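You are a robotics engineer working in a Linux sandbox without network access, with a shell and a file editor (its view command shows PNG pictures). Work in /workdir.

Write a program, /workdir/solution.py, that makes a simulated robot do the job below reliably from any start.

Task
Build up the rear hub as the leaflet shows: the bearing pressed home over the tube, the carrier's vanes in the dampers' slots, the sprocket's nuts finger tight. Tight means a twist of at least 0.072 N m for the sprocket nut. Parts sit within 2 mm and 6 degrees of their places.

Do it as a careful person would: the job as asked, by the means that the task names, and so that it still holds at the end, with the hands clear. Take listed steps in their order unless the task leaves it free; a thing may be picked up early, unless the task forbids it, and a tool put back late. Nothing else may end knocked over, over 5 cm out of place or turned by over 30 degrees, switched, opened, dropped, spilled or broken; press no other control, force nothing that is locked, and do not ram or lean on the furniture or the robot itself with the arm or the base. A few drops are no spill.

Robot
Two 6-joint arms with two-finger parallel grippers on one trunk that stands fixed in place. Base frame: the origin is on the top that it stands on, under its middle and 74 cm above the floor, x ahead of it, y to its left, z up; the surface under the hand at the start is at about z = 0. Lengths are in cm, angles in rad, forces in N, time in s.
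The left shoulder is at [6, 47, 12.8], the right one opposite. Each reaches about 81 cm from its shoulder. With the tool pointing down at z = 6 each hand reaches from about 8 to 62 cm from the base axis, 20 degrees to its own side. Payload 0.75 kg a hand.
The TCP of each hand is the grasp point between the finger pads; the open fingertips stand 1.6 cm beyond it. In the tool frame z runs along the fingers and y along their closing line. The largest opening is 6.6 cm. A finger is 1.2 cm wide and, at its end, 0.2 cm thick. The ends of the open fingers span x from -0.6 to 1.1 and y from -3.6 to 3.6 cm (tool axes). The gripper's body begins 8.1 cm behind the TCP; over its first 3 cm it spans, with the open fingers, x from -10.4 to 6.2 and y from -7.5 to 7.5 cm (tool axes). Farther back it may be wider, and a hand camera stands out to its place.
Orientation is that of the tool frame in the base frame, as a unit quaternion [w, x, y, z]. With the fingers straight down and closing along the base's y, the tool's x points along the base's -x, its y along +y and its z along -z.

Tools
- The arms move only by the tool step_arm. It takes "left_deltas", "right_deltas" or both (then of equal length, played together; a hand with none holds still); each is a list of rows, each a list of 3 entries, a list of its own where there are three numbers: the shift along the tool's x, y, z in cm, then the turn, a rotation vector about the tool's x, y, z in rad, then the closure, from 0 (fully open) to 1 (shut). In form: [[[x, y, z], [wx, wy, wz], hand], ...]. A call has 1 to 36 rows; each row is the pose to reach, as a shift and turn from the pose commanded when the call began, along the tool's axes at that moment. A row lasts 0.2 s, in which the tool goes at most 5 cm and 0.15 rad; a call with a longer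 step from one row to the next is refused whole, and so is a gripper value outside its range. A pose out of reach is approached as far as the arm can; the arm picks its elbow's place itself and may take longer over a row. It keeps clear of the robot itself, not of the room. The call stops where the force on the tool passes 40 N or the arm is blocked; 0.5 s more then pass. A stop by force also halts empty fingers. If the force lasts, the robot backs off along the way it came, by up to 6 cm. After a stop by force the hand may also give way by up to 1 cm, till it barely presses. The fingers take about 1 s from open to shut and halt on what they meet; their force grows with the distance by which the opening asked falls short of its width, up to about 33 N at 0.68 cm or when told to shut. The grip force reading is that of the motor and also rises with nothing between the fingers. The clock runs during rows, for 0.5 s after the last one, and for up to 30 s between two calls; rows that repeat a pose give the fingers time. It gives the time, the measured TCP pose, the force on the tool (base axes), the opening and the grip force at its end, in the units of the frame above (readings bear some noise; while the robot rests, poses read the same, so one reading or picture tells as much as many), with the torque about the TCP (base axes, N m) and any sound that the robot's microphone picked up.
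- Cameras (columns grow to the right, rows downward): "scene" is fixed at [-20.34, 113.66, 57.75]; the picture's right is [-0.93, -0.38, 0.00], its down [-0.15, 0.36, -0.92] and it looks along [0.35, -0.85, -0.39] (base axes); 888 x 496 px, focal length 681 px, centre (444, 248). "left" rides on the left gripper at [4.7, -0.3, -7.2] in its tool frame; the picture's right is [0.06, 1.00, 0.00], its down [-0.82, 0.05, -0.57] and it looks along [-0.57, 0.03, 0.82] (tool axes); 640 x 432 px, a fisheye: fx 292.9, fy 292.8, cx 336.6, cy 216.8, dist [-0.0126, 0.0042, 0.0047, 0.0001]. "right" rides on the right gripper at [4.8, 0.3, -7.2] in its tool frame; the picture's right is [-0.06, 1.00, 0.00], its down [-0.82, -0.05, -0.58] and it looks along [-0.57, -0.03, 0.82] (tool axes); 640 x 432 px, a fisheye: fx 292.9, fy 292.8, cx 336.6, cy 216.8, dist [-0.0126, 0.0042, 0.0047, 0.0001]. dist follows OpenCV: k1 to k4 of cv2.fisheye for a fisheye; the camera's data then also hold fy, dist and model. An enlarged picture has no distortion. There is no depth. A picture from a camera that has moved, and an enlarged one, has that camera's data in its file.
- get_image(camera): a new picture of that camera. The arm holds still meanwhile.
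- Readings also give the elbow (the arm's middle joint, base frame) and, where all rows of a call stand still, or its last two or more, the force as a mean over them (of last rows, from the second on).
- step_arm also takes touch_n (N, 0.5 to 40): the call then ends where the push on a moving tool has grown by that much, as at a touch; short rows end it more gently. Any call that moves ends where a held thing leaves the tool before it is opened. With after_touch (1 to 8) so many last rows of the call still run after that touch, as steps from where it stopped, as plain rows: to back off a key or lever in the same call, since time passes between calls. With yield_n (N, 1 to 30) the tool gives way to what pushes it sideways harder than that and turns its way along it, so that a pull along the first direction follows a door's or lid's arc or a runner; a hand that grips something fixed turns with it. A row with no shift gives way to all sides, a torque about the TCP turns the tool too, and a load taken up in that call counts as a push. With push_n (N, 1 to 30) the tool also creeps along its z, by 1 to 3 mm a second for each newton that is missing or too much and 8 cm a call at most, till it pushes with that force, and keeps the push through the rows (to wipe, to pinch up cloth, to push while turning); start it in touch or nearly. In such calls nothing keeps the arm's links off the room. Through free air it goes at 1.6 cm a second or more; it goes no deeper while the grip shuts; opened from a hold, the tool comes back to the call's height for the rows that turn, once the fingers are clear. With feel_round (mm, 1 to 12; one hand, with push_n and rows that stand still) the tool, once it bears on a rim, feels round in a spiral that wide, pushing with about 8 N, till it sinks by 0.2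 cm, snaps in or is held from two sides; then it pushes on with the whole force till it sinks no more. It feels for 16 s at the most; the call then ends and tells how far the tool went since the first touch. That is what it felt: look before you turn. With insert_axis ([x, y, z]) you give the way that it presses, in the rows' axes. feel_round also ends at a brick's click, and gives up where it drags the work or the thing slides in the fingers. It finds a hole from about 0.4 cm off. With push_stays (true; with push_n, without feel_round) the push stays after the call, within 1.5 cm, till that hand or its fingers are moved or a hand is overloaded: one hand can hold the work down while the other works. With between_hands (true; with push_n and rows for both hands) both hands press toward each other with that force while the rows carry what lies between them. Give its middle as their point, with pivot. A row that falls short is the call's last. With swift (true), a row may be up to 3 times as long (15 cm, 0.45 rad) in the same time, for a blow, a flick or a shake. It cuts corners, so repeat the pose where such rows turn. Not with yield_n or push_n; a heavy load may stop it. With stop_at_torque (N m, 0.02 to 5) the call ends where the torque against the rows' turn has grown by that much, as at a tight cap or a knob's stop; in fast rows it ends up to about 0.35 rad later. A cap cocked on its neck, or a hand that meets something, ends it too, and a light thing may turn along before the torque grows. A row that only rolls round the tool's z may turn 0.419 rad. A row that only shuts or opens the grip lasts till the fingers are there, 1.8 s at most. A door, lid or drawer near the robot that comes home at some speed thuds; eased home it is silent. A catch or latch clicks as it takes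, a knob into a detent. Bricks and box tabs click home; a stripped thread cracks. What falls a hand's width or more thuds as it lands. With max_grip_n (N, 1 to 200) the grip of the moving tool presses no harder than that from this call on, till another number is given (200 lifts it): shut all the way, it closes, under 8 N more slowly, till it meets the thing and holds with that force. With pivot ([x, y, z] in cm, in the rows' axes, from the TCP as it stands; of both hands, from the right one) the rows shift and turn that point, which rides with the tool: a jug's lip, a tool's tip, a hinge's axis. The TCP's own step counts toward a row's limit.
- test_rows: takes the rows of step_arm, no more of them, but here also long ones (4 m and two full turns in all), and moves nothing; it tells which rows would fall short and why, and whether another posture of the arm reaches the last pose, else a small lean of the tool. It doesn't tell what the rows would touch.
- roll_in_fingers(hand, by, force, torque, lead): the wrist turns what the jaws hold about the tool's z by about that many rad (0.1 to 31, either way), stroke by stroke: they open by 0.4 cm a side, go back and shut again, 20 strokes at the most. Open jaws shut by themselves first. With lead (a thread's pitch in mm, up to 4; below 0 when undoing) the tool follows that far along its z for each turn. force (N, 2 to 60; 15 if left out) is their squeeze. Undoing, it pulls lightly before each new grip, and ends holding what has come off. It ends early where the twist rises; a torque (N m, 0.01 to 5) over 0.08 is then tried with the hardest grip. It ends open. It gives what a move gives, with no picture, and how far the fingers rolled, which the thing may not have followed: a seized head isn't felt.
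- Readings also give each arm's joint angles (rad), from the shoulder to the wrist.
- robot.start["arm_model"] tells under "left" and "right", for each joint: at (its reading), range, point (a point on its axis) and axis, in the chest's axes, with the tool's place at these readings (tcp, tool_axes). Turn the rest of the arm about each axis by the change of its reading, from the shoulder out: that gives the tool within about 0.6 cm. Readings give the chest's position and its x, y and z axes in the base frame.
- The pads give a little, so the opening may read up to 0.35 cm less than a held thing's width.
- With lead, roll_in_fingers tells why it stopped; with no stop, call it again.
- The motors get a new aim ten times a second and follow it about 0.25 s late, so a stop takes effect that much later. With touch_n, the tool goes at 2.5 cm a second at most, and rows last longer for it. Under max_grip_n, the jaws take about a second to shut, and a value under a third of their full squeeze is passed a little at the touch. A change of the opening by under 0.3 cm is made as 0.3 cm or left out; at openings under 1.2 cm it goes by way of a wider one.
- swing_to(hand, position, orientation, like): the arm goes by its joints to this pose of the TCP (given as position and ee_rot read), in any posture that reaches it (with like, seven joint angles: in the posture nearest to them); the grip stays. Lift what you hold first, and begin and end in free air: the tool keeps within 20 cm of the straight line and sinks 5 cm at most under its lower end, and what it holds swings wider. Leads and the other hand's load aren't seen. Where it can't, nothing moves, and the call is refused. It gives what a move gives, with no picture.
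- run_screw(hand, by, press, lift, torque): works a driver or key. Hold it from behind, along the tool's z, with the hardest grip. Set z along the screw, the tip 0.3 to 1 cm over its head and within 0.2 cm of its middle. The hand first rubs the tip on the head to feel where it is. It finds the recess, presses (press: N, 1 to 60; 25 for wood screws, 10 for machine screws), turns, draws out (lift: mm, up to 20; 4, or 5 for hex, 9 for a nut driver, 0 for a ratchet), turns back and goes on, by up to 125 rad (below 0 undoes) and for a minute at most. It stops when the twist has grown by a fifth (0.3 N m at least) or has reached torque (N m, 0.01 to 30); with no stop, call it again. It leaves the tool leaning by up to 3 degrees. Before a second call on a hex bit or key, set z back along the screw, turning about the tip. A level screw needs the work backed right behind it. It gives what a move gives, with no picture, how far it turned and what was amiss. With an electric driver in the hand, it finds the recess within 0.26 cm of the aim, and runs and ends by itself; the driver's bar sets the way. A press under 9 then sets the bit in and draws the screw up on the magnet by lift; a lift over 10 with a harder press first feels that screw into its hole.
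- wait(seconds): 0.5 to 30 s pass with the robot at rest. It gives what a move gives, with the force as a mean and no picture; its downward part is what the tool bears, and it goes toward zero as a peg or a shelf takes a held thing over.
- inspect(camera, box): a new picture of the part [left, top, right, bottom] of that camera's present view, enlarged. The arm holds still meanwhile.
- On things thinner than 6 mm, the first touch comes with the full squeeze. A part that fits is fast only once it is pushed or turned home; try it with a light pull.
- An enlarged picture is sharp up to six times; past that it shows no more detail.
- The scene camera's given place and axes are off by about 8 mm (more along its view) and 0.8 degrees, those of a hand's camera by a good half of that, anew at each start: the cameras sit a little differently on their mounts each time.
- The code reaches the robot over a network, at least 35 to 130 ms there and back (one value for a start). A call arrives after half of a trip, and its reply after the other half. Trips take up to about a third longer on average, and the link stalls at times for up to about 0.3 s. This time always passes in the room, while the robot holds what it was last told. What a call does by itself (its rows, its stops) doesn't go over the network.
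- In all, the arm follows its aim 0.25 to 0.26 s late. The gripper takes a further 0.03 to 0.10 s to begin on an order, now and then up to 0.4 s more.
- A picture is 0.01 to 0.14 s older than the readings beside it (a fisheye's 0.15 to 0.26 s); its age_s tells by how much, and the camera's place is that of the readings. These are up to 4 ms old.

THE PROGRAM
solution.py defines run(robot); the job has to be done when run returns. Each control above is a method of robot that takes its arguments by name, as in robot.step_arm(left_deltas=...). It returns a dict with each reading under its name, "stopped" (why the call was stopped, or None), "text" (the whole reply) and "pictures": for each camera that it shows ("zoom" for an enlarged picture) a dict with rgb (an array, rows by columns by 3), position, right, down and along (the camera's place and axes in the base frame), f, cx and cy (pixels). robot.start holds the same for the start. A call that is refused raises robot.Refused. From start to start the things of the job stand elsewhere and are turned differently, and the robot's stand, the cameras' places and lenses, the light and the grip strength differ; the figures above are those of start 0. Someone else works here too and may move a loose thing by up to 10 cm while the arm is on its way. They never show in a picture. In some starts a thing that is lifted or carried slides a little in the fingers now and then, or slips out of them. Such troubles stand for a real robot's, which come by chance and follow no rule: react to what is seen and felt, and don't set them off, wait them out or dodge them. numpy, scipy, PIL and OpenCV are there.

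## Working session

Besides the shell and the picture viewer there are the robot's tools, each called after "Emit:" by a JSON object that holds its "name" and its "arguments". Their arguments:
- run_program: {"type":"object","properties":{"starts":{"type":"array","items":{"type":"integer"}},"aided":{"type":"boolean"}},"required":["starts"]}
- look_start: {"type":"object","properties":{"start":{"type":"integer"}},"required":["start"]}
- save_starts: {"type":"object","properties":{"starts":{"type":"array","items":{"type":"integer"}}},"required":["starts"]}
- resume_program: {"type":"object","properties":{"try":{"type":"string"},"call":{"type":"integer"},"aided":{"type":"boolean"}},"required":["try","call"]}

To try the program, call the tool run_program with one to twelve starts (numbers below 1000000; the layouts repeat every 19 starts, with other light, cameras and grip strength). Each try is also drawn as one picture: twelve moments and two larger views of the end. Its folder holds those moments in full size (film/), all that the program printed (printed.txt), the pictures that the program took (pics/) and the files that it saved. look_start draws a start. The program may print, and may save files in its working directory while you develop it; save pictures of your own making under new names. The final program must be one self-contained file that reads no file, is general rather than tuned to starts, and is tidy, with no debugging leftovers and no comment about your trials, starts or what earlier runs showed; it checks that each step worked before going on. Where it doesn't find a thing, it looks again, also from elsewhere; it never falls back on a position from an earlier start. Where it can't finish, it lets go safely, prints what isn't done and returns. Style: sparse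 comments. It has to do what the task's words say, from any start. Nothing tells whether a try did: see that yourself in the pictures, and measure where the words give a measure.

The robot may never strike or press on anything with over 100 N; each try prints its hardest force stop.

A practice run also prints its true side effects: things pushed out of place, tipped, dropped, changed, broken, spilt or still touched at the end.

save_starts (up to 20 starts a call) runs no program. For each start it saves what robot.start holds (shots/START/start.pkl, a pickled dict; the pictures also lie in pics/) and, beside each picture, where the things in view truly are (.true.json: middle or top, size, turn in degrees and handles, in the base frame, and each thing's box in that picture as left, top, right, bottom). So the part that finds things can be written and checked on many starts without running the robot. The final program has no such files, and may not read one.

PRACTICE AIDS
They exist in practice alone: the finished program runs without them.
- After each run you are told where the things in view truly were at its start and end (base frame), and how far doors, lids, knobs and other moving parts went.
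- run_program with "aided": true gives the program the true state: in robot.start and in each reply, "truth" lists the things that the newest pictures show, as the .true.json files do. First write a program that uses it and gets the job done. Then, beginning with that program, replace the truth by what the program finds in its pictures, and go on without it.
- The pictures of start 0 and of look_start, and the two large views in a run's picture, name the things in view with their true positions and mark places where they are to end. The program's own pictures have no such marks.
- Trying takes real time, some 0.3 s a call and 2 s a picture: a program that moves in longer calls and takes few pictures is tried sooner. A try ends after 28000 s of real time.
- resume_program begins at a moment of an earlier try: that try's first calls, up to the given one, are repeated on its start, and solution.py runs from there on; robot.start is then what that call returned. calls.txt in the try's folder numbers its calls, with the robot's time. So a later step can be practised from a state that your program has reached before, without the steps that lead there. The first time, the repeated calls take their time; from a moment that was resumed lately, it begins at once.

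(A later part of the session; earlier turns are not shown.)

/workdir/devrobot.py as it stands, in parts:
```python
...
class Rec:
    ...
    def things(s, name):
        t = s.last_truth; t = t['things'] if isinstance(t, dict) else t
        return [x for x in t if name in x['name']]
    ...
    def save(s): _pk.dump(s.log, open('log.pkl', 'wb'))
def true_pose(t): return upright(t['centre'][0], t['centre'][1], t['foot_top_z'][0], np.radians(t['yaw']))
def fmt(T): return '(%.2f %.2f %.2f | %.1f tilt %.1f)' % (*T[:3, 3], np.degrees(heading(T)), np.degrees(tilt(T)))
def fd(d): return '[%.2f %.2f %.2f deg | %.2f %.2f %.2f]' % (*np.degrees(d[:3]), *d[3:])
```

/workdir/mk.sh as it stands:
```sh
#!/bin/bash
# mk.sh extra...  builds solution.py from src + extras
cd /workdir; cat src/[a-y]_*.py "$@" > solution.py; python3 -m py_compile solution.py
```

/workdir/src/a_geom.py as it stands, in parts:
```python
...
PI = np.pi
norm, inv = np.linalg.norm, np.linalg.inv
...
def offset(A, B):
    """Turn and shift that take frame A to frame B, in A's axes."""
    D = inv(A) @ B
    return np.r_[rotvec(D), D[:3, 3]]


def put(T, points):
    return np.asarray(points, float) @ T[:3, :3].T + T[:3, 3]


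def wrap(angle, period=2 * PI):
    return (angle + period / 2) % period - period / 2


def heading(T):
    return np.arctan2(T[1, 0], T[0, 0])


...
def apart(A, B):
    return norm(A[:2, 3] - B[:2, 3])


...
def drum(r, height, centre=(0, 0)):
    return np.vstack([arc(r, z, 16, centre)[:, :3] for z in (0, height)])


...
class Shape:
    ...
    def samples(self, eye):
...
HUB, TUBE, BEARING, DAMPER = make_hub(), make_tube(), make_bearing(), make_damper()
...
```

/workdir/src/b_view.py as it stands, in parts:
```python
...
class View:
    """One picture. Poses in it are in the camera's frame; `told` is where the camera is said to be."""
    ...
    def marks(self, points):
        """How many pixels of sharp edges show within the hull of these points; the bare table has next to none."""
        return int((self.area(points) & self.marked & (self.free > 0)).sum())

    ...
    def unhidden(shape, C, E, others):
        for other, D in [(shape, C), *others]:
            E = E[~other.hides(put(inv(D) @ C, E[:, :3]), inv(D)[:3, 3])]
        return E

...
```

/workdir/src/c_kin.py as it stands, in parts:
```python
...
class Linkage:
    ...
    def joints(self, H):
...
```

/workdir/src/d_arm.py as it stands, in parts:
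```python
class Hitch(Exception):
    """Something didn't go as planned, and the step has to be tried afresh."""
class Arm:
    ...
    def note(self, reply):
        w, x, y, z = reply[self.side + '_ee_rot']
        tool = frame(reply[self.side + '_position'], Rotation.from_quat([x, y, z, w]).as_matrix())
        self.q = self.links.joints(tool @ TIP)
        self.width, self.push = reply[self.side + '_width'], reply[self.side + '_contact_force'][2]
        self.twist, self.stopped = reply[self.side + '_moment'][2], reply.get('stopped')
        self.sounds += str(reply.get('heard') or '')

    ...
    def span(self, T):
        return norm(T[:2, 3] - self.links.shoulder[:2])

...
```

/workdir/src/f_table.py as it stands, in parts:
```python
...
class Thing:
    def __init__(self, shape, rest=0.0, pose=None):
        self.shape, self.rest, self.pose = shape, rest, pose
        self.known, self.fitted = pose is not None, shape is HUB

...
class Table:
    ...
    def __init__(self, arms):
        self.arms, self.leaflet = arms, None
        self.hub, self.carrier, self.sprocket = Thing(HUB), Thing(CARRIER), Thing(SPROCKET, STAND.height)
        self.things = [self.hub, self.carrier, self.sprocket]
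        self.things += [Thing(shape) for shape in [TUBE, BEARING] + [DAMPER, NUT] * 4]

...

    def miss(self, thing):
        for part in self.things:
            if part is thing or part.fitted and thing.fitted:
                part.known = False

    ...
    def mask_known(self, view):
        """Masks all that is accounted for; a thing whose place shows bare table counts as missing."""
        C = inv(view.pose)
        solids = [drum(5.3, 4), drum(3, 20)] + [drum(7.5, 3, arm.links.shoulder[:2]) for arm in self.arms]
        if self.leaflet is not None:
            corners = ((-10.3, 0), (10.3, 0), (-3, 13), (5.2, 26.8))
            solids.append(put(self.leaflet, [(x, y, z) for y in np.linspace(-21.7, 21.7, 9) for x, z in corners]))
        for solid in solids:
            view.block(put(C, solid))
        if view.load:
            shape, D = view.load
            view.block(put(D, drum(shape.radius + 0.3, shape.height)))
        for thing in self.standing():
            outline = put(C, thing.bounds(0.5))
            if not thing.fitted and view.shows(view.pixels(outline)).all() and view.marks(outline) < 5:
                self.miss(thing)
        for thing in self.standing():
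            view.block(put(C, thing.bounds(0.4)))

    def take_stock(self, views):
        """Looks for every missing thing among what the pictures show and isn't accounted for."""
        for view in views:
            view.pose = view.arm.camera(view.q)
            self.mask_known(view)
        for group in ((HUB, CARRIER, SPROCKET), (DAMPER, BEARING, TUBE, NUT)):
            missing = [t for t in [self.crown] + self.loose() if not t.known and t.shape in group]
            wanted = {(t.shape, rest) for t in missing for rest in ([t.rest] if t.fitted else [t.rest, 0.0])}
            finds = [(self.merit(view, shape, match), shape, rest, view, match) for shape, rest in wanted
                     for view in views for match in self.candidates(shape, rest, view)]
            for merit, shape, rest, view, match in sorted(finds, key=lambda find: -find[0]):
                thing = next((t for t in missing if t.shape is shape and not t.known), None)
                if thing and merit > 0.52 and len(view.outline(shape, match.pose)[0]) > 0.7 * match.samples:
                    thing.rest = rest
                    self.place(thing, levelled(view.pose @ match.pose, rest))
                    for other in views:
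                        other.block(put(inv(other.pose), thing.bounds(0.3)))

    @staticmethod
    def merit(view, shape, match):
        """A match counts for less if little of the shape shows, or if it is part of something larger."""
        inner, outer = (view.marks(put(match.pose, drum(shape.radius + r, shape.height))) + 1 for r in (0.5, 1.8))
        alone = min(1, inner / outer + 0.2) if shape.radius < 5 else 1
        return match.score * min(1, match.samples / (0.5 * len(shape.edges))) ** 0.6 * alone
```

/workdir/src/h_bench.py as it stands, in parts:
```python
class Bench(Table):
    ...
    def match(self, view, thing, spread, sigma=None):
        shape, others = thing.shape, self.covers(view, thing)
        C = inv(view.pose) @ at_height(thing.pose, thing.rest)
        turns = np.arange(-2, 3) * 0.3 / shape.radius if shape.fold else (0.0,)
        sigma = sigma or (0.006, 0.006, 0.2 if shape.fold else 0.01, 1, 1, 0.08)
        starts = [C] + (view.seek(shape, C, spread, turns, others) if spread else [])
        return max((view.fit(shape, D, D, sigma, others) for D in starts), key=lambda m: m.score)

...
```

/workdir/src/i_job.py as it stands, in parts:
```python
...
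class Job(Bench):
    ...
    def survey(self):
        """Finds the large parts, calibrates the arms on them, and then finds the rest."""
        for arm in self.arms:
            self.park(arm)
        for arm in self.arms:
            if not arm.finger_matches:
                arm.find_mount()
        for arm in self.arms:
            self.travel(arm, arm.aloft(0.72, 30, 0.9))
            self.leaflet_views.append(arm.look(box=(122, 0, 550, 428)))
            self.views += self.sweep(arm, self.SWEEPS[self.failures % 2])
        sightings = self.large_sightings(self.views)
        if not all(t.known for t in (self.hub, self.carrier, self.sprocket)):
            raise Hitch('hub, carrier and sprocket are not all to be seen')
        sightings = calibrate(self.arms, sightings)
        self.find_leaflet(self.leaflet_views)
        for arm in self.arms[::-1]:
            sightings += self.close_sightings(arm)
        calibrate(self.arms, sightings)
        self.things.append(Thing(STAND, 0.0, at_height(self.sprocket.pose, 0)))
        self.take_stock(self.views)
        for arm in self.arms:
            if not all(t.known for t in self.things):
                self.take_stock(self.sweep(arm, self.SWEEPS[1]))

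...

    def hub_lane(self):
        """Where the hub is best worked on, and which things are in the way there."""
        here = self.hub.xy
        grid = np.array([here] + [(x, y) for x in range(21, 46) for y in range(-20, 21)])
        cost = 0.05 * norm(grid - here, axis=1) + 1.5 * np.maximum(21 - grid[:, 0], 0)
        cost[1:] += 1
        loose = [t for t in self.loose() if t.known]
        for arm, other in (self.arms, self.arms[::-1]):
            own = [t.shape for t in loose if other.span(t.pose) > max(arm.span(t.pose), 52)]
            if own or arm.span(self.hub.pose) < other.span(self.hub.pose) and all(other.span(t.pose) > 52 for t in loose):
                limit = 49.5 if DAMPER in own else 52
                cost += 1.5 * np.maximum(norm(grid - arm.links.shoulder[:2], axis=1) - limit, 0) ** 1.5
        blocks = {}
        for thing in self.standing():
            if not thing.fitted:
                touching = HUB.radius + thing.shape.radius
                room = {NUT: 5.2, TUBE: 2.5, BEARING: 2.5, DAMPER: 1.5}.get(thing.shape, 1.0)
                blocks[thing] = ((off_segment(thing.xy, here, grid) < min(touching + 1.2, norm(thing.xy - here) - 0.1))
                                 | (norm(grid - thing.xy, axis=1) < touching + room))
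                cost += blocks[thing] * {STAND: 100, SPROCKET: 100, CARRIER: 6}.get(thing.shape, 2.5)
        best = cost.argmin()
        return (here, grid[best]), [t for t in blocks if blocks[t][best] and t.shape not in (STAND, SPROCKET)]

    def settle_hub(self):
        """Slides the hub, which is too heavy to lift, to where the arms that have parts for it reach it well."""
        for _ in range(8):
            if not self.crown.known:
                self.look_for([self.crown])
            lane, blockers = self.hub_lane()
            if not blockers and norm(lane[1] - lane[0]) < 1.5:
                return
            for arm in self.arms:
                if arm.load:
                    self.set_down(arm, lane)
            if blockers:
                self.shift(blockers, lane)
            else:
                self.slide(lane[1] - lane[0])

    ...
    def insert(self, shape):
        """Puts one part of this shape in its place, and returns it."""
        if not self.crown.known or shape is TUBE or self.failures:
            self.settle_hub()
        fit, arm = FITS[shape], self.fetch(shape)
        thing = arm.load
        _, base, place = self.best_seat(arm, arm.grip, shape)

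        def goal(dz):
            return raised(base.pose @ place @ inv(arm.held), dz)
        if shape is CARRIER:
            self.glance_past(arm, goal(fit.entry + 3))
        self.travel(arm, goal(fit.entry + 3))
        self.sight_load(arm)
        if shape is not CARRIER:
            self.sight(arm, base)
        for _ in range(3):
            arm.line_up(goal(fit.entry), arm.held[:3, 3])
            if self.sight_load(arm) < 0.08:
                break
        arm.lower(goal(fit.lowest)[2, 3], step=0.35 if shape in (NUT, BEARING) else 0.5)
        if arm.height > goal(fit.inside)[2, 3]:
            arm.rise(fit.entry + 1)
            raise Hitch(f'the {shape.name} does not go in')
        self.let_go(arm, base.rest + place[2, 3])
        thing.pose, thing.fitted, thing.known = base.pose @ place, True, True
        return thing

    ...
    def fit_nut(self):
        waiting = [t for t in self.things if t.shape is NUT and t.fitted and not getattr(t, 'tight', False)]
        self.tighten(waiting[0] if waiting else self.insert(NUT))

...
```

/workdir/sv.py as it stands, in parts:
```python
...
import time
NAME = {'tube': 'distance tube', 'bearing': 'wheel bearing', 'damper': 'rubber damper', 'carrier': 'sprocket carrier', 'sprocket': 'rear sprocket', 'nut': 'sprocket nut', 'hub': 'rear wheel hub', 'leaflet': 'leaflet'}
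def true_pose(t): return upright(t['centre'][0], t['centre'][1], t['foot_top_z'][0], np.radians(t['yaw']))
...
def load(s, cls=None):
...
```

View /workdir/tmp/m.jpg

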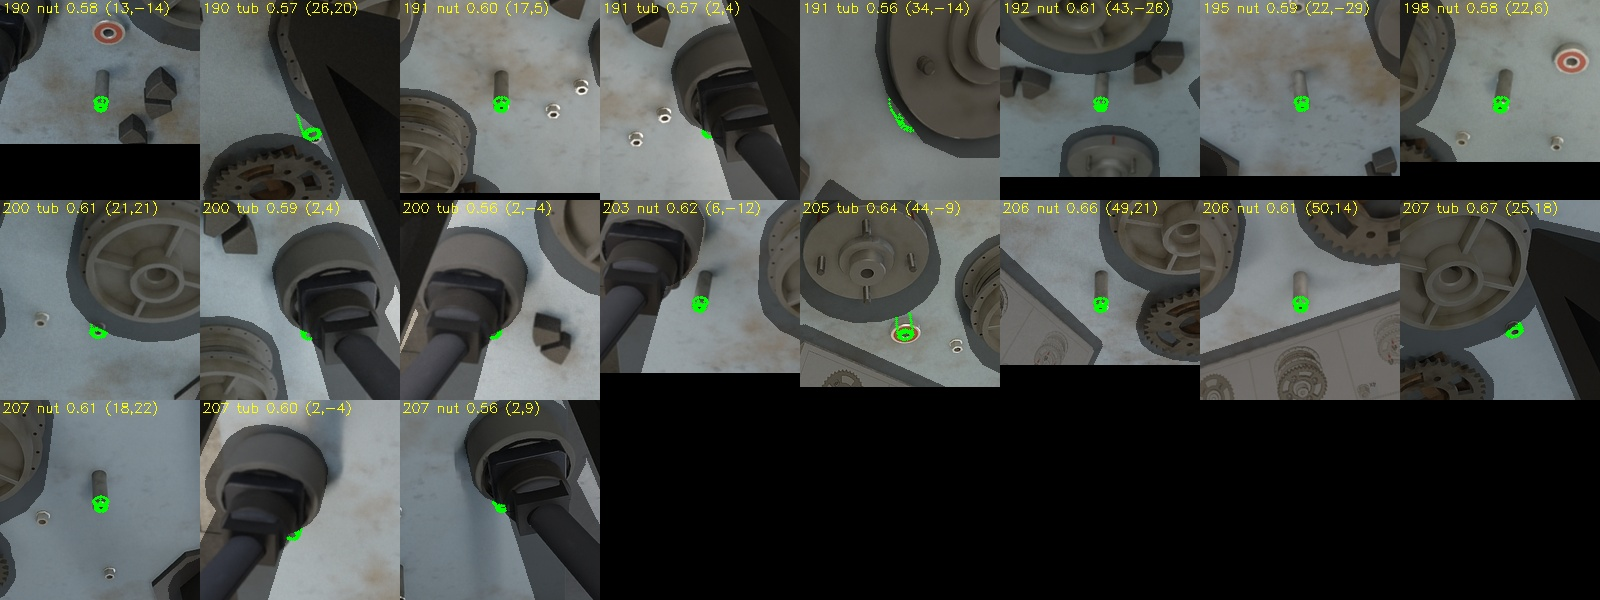

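```bash
cd /workdir && python3 - <<'EOF'
p='src/f_table.py'; s=open(p).read()
a=s.index('    @staticmethod\n    def merit')
s=s[:a]+'''    def merit(self, view, shape, match):
        """A match counts for less if little of it shows, if it is part of something larger, or if it misled before."""
        C, pose = match.pose, view.pose @ match.pose
        shown = match.samples / len(view.unhidden(shape, C, shape.samples(inv(C)[:3, 3]), ()))
        inner, outer = (view.marks(put(C, drum(shape.radius + r, shape.height))) + 1 for r in (0.5, 1.8))
        alone = min(1, inner / outer + 0.3) if shape.radius < 5 else 1
        doubts = sum(other is shape and apart(pose, T) < 1.5 for other, T in self.doubted)
        return match.score * min(1, shown + 0.15) ** (0.5 if shape.radius > 5 else 1) * alone * 0.88 ** doubts
'''
s=s.replace("self.arms, self.leaflet = arms, None\n        self.hub,","self.arms, self.leaflet, self.doubted = arms, None, []\n        self.hub,")
s=s.replace("[drum(5.3, 4), drum(3, 20)]","[drum(5.5, 7), drum(3, 20)]").replace("merit > 0.52","merit > 0.55")
s=s.replace('''    def miss(self, thing):
''','''    def miss(self, thing):
        self.doubted.append((thing.shape, thing.pose))
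''')
s=s.replace("self.known, self.fitted = pose is not None, shape is HUB","self.known, self.fitted, self.tight = pose is not None, shape is HUB, False")
open(p,'w').write(s)
p='src/i_job.py'; s=open(p).read()
s=s.replace("not getattr(t, 'tight', False)","not t.tight")
open(p,'w').write(s)
EOF
cat > xdev.py <<'EOF'


# ---- trace (dev only)
import traceback as _tb
NAME = {'tube': 'tube', 'bearing': 'bearing', 'damper': 'damper', 'carrier': 'carrier', 'sprocket': 'rear sprocket', 'nut': 'nut', 'hub': 'hub'}
_R = None; _F = None; _J = None
def T_(*a): print('%4d' % _R.n, *a, file=_F, flush=True)
def _true(shape, near):
    L = _R.things(NAME.get(shape.name.split()[-1], '?')) if _R.last_truth else []
    if not L: return 'unseen'
    t = min(L, key=lambda t: norm(np.array(t['centre']) - near[:3, 3]))
    d = np.array(t['centre'][:2]) - near[:2, 3]
    return 'true d(%.1f %.1f) z%s yaw %.0f tilt %s' % (*d, t['foot_top_z'], np.degrees(wrap(np.radians(t['yaw']) - heading(near), 2 * PI / shape.fold)) if shape.fold else 0, t['tilt'])
def _wrap(cls, name, after=None, before=None):
    old = getattr(cls, name)
    def new(self, *a, **k):
        if before: before(self, *a, **k)
        r = old(self, *a, **k)
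        if after: after(r, self, *a, **k)
        return r
    setattr(cls, name, new)
_init = Hitch.__init__
def _hitch(self, *a): _init(self, *a); T_('!! HITCH', str(a[0])[:170])
Hitch.__init__ = _hitch
_wrap(Bench, 'match', lambda m, b, v, t, *a: T_('   match', v.arm.side[0], t.shape.name, '%.2f n%d' % (m.score, m.samples), fd(offset(t.pose, v.pose @ m.pose)), _true(t.shape, v.pose @ m.pose)))
_fit = View.fit; _scores = []
def _fit2(self, *a, **k): m = _fit(self, *a, **k); _scores.append(m.score); del _scores[:-60]; return m
View.fit = _fit2
_wrap(Bench, 'sight_load', lambda r, b, arm: T_('   held %.2f/%.2f slid %.2f' % (_scores[0], max(_scores[1:]), r), fd(offset(inv(arm.grip.pose), arm.held)), 'w %.2f' % arm.width, _true(arm.load.shape, arm.hand @ arm.held)), lambda *a: _scores.clear())
_wrap(Bench, 'grasp', lambda r, b, t, arm, g, p: T_('   grasped w %.2f push %.1f' % (arm.width, arm.push), fd(offset(inv(g.pose), arm.held))), lambda b, t, arm, g, p: T_(' GRASP', t.shape.name, arm.side, fmt(t.pose), 'span %.0f cost %.1f q5 %.1f' % (arm.span(t.pose), g.cost, arm.links.joints(p @ g.pose)[5])))
_wrap(Arm, 'lower', lambda r, arm, z, **k: T_('   lower', r, 'left %.2f push %.1f' % (arm.height - z, arm.push)))
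_wrap(Arm, 'bear', lambda r, arm, f, n: T_('   bear', f, 'z %.2f' % arm.height, _R.log[-1][2][arm.side + '_contact_force'], arm.sounds, (arm.stopped or '')[:90]))
_wrap(Arm, 'roll', lambda r, arm, a, p, **k: k and T_('   roll %.2f q5 %.2f z %.2f Mz %.2f w %.2f' % (a, arm.q[5], arm.height, arm.twist, arm.width), _R.log[-1][2][arm.side + '_contact_force'], (arm.stopped or '')[:100]))
_wrap(Bench, 'set_down', None, lambda b, arm, lane=None: T_(' SET DOWN', arm.load.shape.name))
_wrap(Bench, 'look_for', None, lambda b, ts: T_(' LOOK FOR', ts[0].shape.name))
_wrap(Table, 'take_stock', lambda r, b, views: T_('   stock', len(views), 'missing', [t.shape.name for t in b.things if not t.known]))
_wrap(Job, 'hub_lane', lambda r, b: T_('   lane', r[0], [t.shape.name for t in r[1]]))
_wrap(Job, 'survey', lambda r, b: T_('   found', ' '.join('%s(%.0f,%.0f)' % (t.shape.name[:3], *t.xy) for t in b.things if t.known), [np.degrees(a.zero).round(1).tolist() for a in b.arms]))
def _state(b): return _pk.dumps({k: v for k, v in b.__dict__.items() if k in ('leaflet', 'doubted')} | dict(arms=[{k: v for k, v in a.__dict__.items() if k not in ('robot', 'lens', 'links', 'load', 'grip', 'finger_matches')} for a in b.arms], things=[dict(t.__dict__, shape=t.shape.name) for t in b.things], doubted=[]))
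_states = {}
def _step(b, step, refused):
    global _J
    _J = b; _states[len(_states)] = (_R.n, _state(b)); _pk.dump(_states, open('states.pkl', 'wb')); T_('STEP', len(_states) - 1, 't %.0f' % _R.log[-1][2].get('clock', 0))
_wrap(Job, 'attempt', None, _step)
_run = run
def run(robot):
    global _R, _F
    _R = Rec(robot); _F = open('trace.txt', 'w')
    try: _run(_R)
    except Exception: print(_tb.format_exc()[-900:])
    finally:
        _R.save(); print('calls', _R.n, 'hitches', sum('HITCH' in l for l in open('trace.txt')))
EOF
./mk.sh devrobot.py xdev.py && python3 s6.py
```

```text
multiprocessing.pool.RemoteTraceback: 
"""
Traceback (most recent call last):
  File "/workdir/s6.py", line 12, in one
    b.take_stock([v for k, v in enumerate(views) if k % 9]); txt = '%d ' % s
    ~~~~~~~~~~~~^^^^^^^^^^^^^^^^^^^^^^^^^^^^^^^^^^^^^^^^^^^
  File "/workdir/src/f_table.py", line 142, in take_stock
    finds = [(self.merit(view, shape, match), shape, rest, view, match) for shape, rest in wanted
              ~~~~~~~~~~^^^^^^^^^^^^^^^^^^^^
  File "/workdir/s6.py", line 10, in merit
    q = old(view, shape, match); log.append((q, shape, view.pose @ match.pose)); return q
TypeError: Table.merit() missing 1 required positional argument: 'match'
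"""

The above exception was the direct cause of the following exception:

Traceback (most recent call last):
  File "/workdir/s6.py", line 22, in <module>
    for t in Pool(2).map(one, range(190, 209)): print(t)
             ~~~~~~~~~~~^^^^^^^^^^^^^^^^^^^^^^
TypeError: Table.merit() missing 1 required positional argument: 'match'
```

Emit:
{"name": "run_program", "arguments": {"starts": [209,213,217,223], "aided": true}}

```text
start 209: the program ran to its end; ended at 1144 s after 720 calls; force stops 0; side effects: none; picture: runs/026_start209/film.png
truly, at the start (base frame, cm): rear wheel hub middle [18.5, 12.8, 3.5], turned -74.0 degrees; distance tube middle [13.0, -8.7, 2.4], turned -28.0 degrees; rubber damper middle [33.8, 3.6, 1.2], turned 88.0 degrees; rubber damper middle [43.1, -25.4, 1.2], turned -170.0 degrees; rubber damper middle [20.3, -9.3, 1.2], turned -175.0 degrees; rubber damper middle [19.3, -19.1, 1.2], turned 21.0 degrees; sprocket carrier middle [34.4, -8.1, 2.3], turned 16.0 degrees; rear sprocket middle [34.5, 31.0, 2.5], turned -90.0 degrees; wheel bearing middle [12.2, -0.6, 0.6], turned 30.0 degrees; sprocket nut middle [40.8, 13.2, 0.5], turned -57.0 degrees; sprocket nut middle [24.0, 36.5, 0.5], turned 72.0 degrees; sprocket nut middle [26.9, 26.0, 0.5], turned 120.0 degrees; sprocket nut middle [41.7, 22.3, 0.5], turned 8.0 degrees; leaflet middle [57.9, 3.1, 13.3], turned -96.0 degrees
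truly, at the end (base frame, cm): rear wheel hub middle [20.3, 1.4, 3.5], turned -74.0 degrees; distance tube middle [20.3, 1.4, 3.4], turned -27.0 degrees; rubber damper middle [19.3, 5.1, 5.8], turned 106.0 degrees; rubber damper middle [21.4, -2.3, 5.8], turned -74.0 degrees; rubber damper middle [16.5, 0.4, 5.8], turned -165.0 degrees; rubber damper middle [24.1, 2.5, 5.8], turned 15.0 degrees; sprocket carrier middle [20.3, 1.5, 7.7], turned 15.0 degrees; rear sprocket middle [20.4, 1.5, 8.0], turned -166.0 degrees; wheel bearing middle [20.3, 1.4, 6.5], turned 46.0 degrees; sprocket nut middle [24.2, -0.8, 8.8], turned -174.0 degrees; sprocket nut middle [16.4, 3.7, 8.8], turned 5.0 degrees; sprocket nut middle [22.6, 5.4, 8.8], turned 4.0 degrees; sprocket nut middle [18.1, -2.4, 8.8], turned -56.0 degrees
calls 720 hitches 4

start 213: the program ran to its end; ended at 766 s after 538 calls; force stops 0; side effects: none; picture: runs/026_start213/film.png
truly, at the start (base frame, cm): rear wheel hub middle [43.4, 1.9, 3.5], turned -154.0 degrees; distance tube middle [8.3, 10.1, 2.4], turned 143.0 degrees; rubber damper middle [28.1, -5.4, 1.2], turned 37.0 degrees; rubber damper middle [28.7, -18.8, 1.2], turned -175.0 degrees; rubber damper middle [41.0, -38.2, 1.2], turned 133.0 degrees; rubber damper middle [25.7, -30.7, 1.2], turned 82.0 degrees; sprocket carrier middle [43.2, -19.5, 2.3], turned -13.0 degrees; rear sprocket middle [39.5, 26.0, 2.5], turned -90.0 degrees; wheel bearing middle [29.0, 11.3, 0.6], turned 64.0 degrees; sprocket nut middle [19.5, -7.3, 0.5], turned -149.0 degrees; sprocket nut middle [22.6, 7.7, 0.5], turned -40.0 degrees; sprocket nut middle [25.4, 24.9, 0.5], turned 107.0 degrees; sprocket nut middle [39.9,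 17.8, 0.5], turned 20.0 degrees; leaflet middle [67.4, 11.6, 13.3], turned -90.0 degrees
truly, at the end (base frame, cm): rear wheel hub middle [22.8, -2.8, 3.5], turned -162.0 degrees; distance tube middle [22.8, -2.7, 3.4], turned 160.0 degrees; rubber damper middle [26.6, -1.7, 5.8], turned 17.0 degrees; rubber damper middle [24.0, -6.4, 5.8], turned -72.0 degrees; rubber damper middle [19.2, -4.1, 5.8], turned -163.0 degrees; rubber damper middle [21.7, 0.8, 5.8], turned 108.0 degrees; sprocket carrier middle [22.9, -2.9, 7.7], turned 18.0 degrees; rear sprocket middle [22.9, -2.8, 8.0], turned -163.0 degrees; wheel bearing middle [22.8, -2.8, 6.5], turned 64.0 degrees; sprocket nut middle [17.3, -16.2, 0.5], turned -142.0 degrees; sprocket nut middle [21.7, 15.9, 0.5], turned -39.0 degrees; sprocket nut middle [25.0, 1.1, 8.8], turned 70.0 degrees; sprocket nut middle [39.9, 17.8, 0.5], turned 20.0 degrees
Not done: nut 1, nut 2, nut 3, nut 4 (the fingers have not got the nut)
calls 538 hitches 11

start 217: the program ran to its end; ended at 902 s after 625 calls; force stops 0; side effects: none; picture: runs/026_start217/film.png
truly, at the start (base frame, cm): rear wheel hub middle [33.0, -6.3, 3.5], turned -82.0 degrees; distance tube middle [21.2, 2.0, 2.4], turned -167.0 degrees; rubber damper middle [29.3, -32.6, 1.2], turned -91.0 degrees; rubber damper middle [23.2, -23.6, 1.2], turned 171.0 degrees; rubber damper middle [13.7, -33.1, 1.2], turned 68.0 degrees; rubber damper middle [38.7, -39.8, 1.2], turned 38.0 degrees; sprocket carrier middle [45.4, -25.4, 2.3], turned -109.0 degrees; rear sprocket middle [39.5, 16.0, 2.5], turned -90.0 degrees; wheel bearing middle [13.4, 0.2, 0.6], turned 23.0 degrees; sprocket nut middle [10.2, -9.2, 0.5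], turned 97.0 degrees; sprocket nut middle [17.6, 14.7, 0.5], turned 24.0 degrees; sprocket nut middle [29.4, 12.0, 0.5], turned 153.0 degrees; sprocket nut middle [32.5, 26.6, 0.5], turned 32.0 degrees; leaflet middle [66.0, -6.4, 13.3], turned -89.0 degrees
truly, at the end (base frame, cm): rear wheel hub middle [26.3, -1.8, 3.5], turned -92.0 degrees; distance tube middle [26.3, -1.7, 3.4], turned -178.0 degrees; rubber damper middle [26.1, -5.6, 5.8], turned -92.0 degrees; rubber damper middle [22.4, -1.7, 5.8], turned 178.0 degrees; rubber damper middle [30.2, -1.8, 5.8], turned -1.0 degrees; rubber damper middle [26.3, 2.1, 5.8], turned 89.0 degrees; sprocket carrier middle [26.2, -1.7, 7.7], turned -91.0 degrees; rear sprocket middle [26.2, -1.7, 8.0], turned 179.0 degrees; wheel bearing middle [26.3, -1.8, 6.5], turned -25.0 degrees; sprocket nut middle [29.4, -5.0, 8.8], turned 79.0 degrees; sprocket nut middle [17.6, 14.7, 0.5], turned 24.0 degrees; sprocket nut middle [29.4, 12.0, 0.5], turned 153.0 degrees; sprocket nut middle [29.5, 1.4, 8.8], turned 18.0 degrees
Not done: nut 2, nut 3, nut 4 (the fingers have not got the nut)
calls 625 hitches 10

start 223: the program ran to its end; ended at 1027 s after 656 calls; force stops 0; side effects: none; picture: runs/026_start223/film.png
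truly, at the start (base frame, cm): rear wheel hub middle [25.8, -7.9, 3.5], turned 112.0 degrees; distance tube middle [16.9, -21.1, 2.4], turned 180.0 degrees; rubber damper middle [24.0, -38.6, 1.2], turned -100.0 degrees; rubber damper middle [36.2, -39.9, 1.2], turned -42.0 degrees; rubber damper middle [20.6, -47.1, 1.2], turned 106.0 degrees; rubber damper middle [37.6, -59.9, 1.2], turned -14.0 degrees; sprocket carrier middle [34.2, -25.8, 2.3], turned 178.0 degrees; rear sprocket middle [34.5, 11.0, 2.5], turned -90.0 degrees; wheel bearing middle [5.5, -26.6, 0.6], turned -72.0 degrees; sprocket nut middle [22.8, 16.6, 0.5], turned 21.0 degrees; sprocket nut middle [18.8, 25.5, 0.5], turned -95.0 degrees; sprocket nut middle [39.4, -13.5, 0.5], turned 166.0 degrees; sprocket nut middle [40.2, -3.0, 0.5], turned -93.0 degrees; leaflet middle [54.4, -6.5, 13.3], turned -90.0 degrees
truly, at the end (base frame, cm): rear wheel hub middle [22.6, -2.2, 3.5], turned 109.0 degrees; distance tube middle [22.5, -2.2, 3.4], turned 170.0 degrees; rubber damper middle [23.8, -5.9, 5.8], turned -72.0 degrees; rubber damper middle [26.3, -1.0, 5.8], turned 19.0 degrees; sprocket carrier middle [22.5, -2.2, 7.7], turned -162.0 degrees; rear sprocket middle [22.6, -2.2, 8.0], turned -72.0 degrees; sprocket nut middle [18.5, -0.2, 8.8], turned 9.0 degrees; sprocket nut middle [24.6, 1.7, 8.8], turned -111.0 degrees; sprocket nut middle [20.5, -6.2, 8.8], turned 160.0 degrees; sprocket nut middle [26.5, -4.3, 8.8], turned -83.0 degrees
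calls 656 hitches 3
```

```bash
cd /workdir && ls && wc -l src/*.py
```

```text
__pycache__
c1.py
c2.py
c3.py
c4.py
c5.py
dev.py
devrobot.py
f1.py
f2.py
f3.py
f4.py
f5.py
f6.py
f7.py
lay.py
m1.py
m2.py
m3.py
meas.py
mk.sh
mont.py
pics
runs
s1.py
s2.py
s3.py
s4.py
s5.py
s6.py
s7.py
shots
solution.py
src
src_old
start0
sv.py
t1.py
t2.py
t3.py
t4.py
t5.py
tmp
x1.py
x10.py
x2.py
x2a.py
x3.py
x4.py
x4a.py
x5.py
x6.py
x7.py
x8.py
x9.py
xdev.py
xlib.py
  255 src/a_geom.py
  167 src/b_view.py
   77 src/c_kin.py
  188 src/d_arm.py
   37 src/e_cal.py
  159 src/f_table.py
   40 src/g_grips.py
  239 src/h_bench.py
  325 src/i_job.py
 1487 total
```

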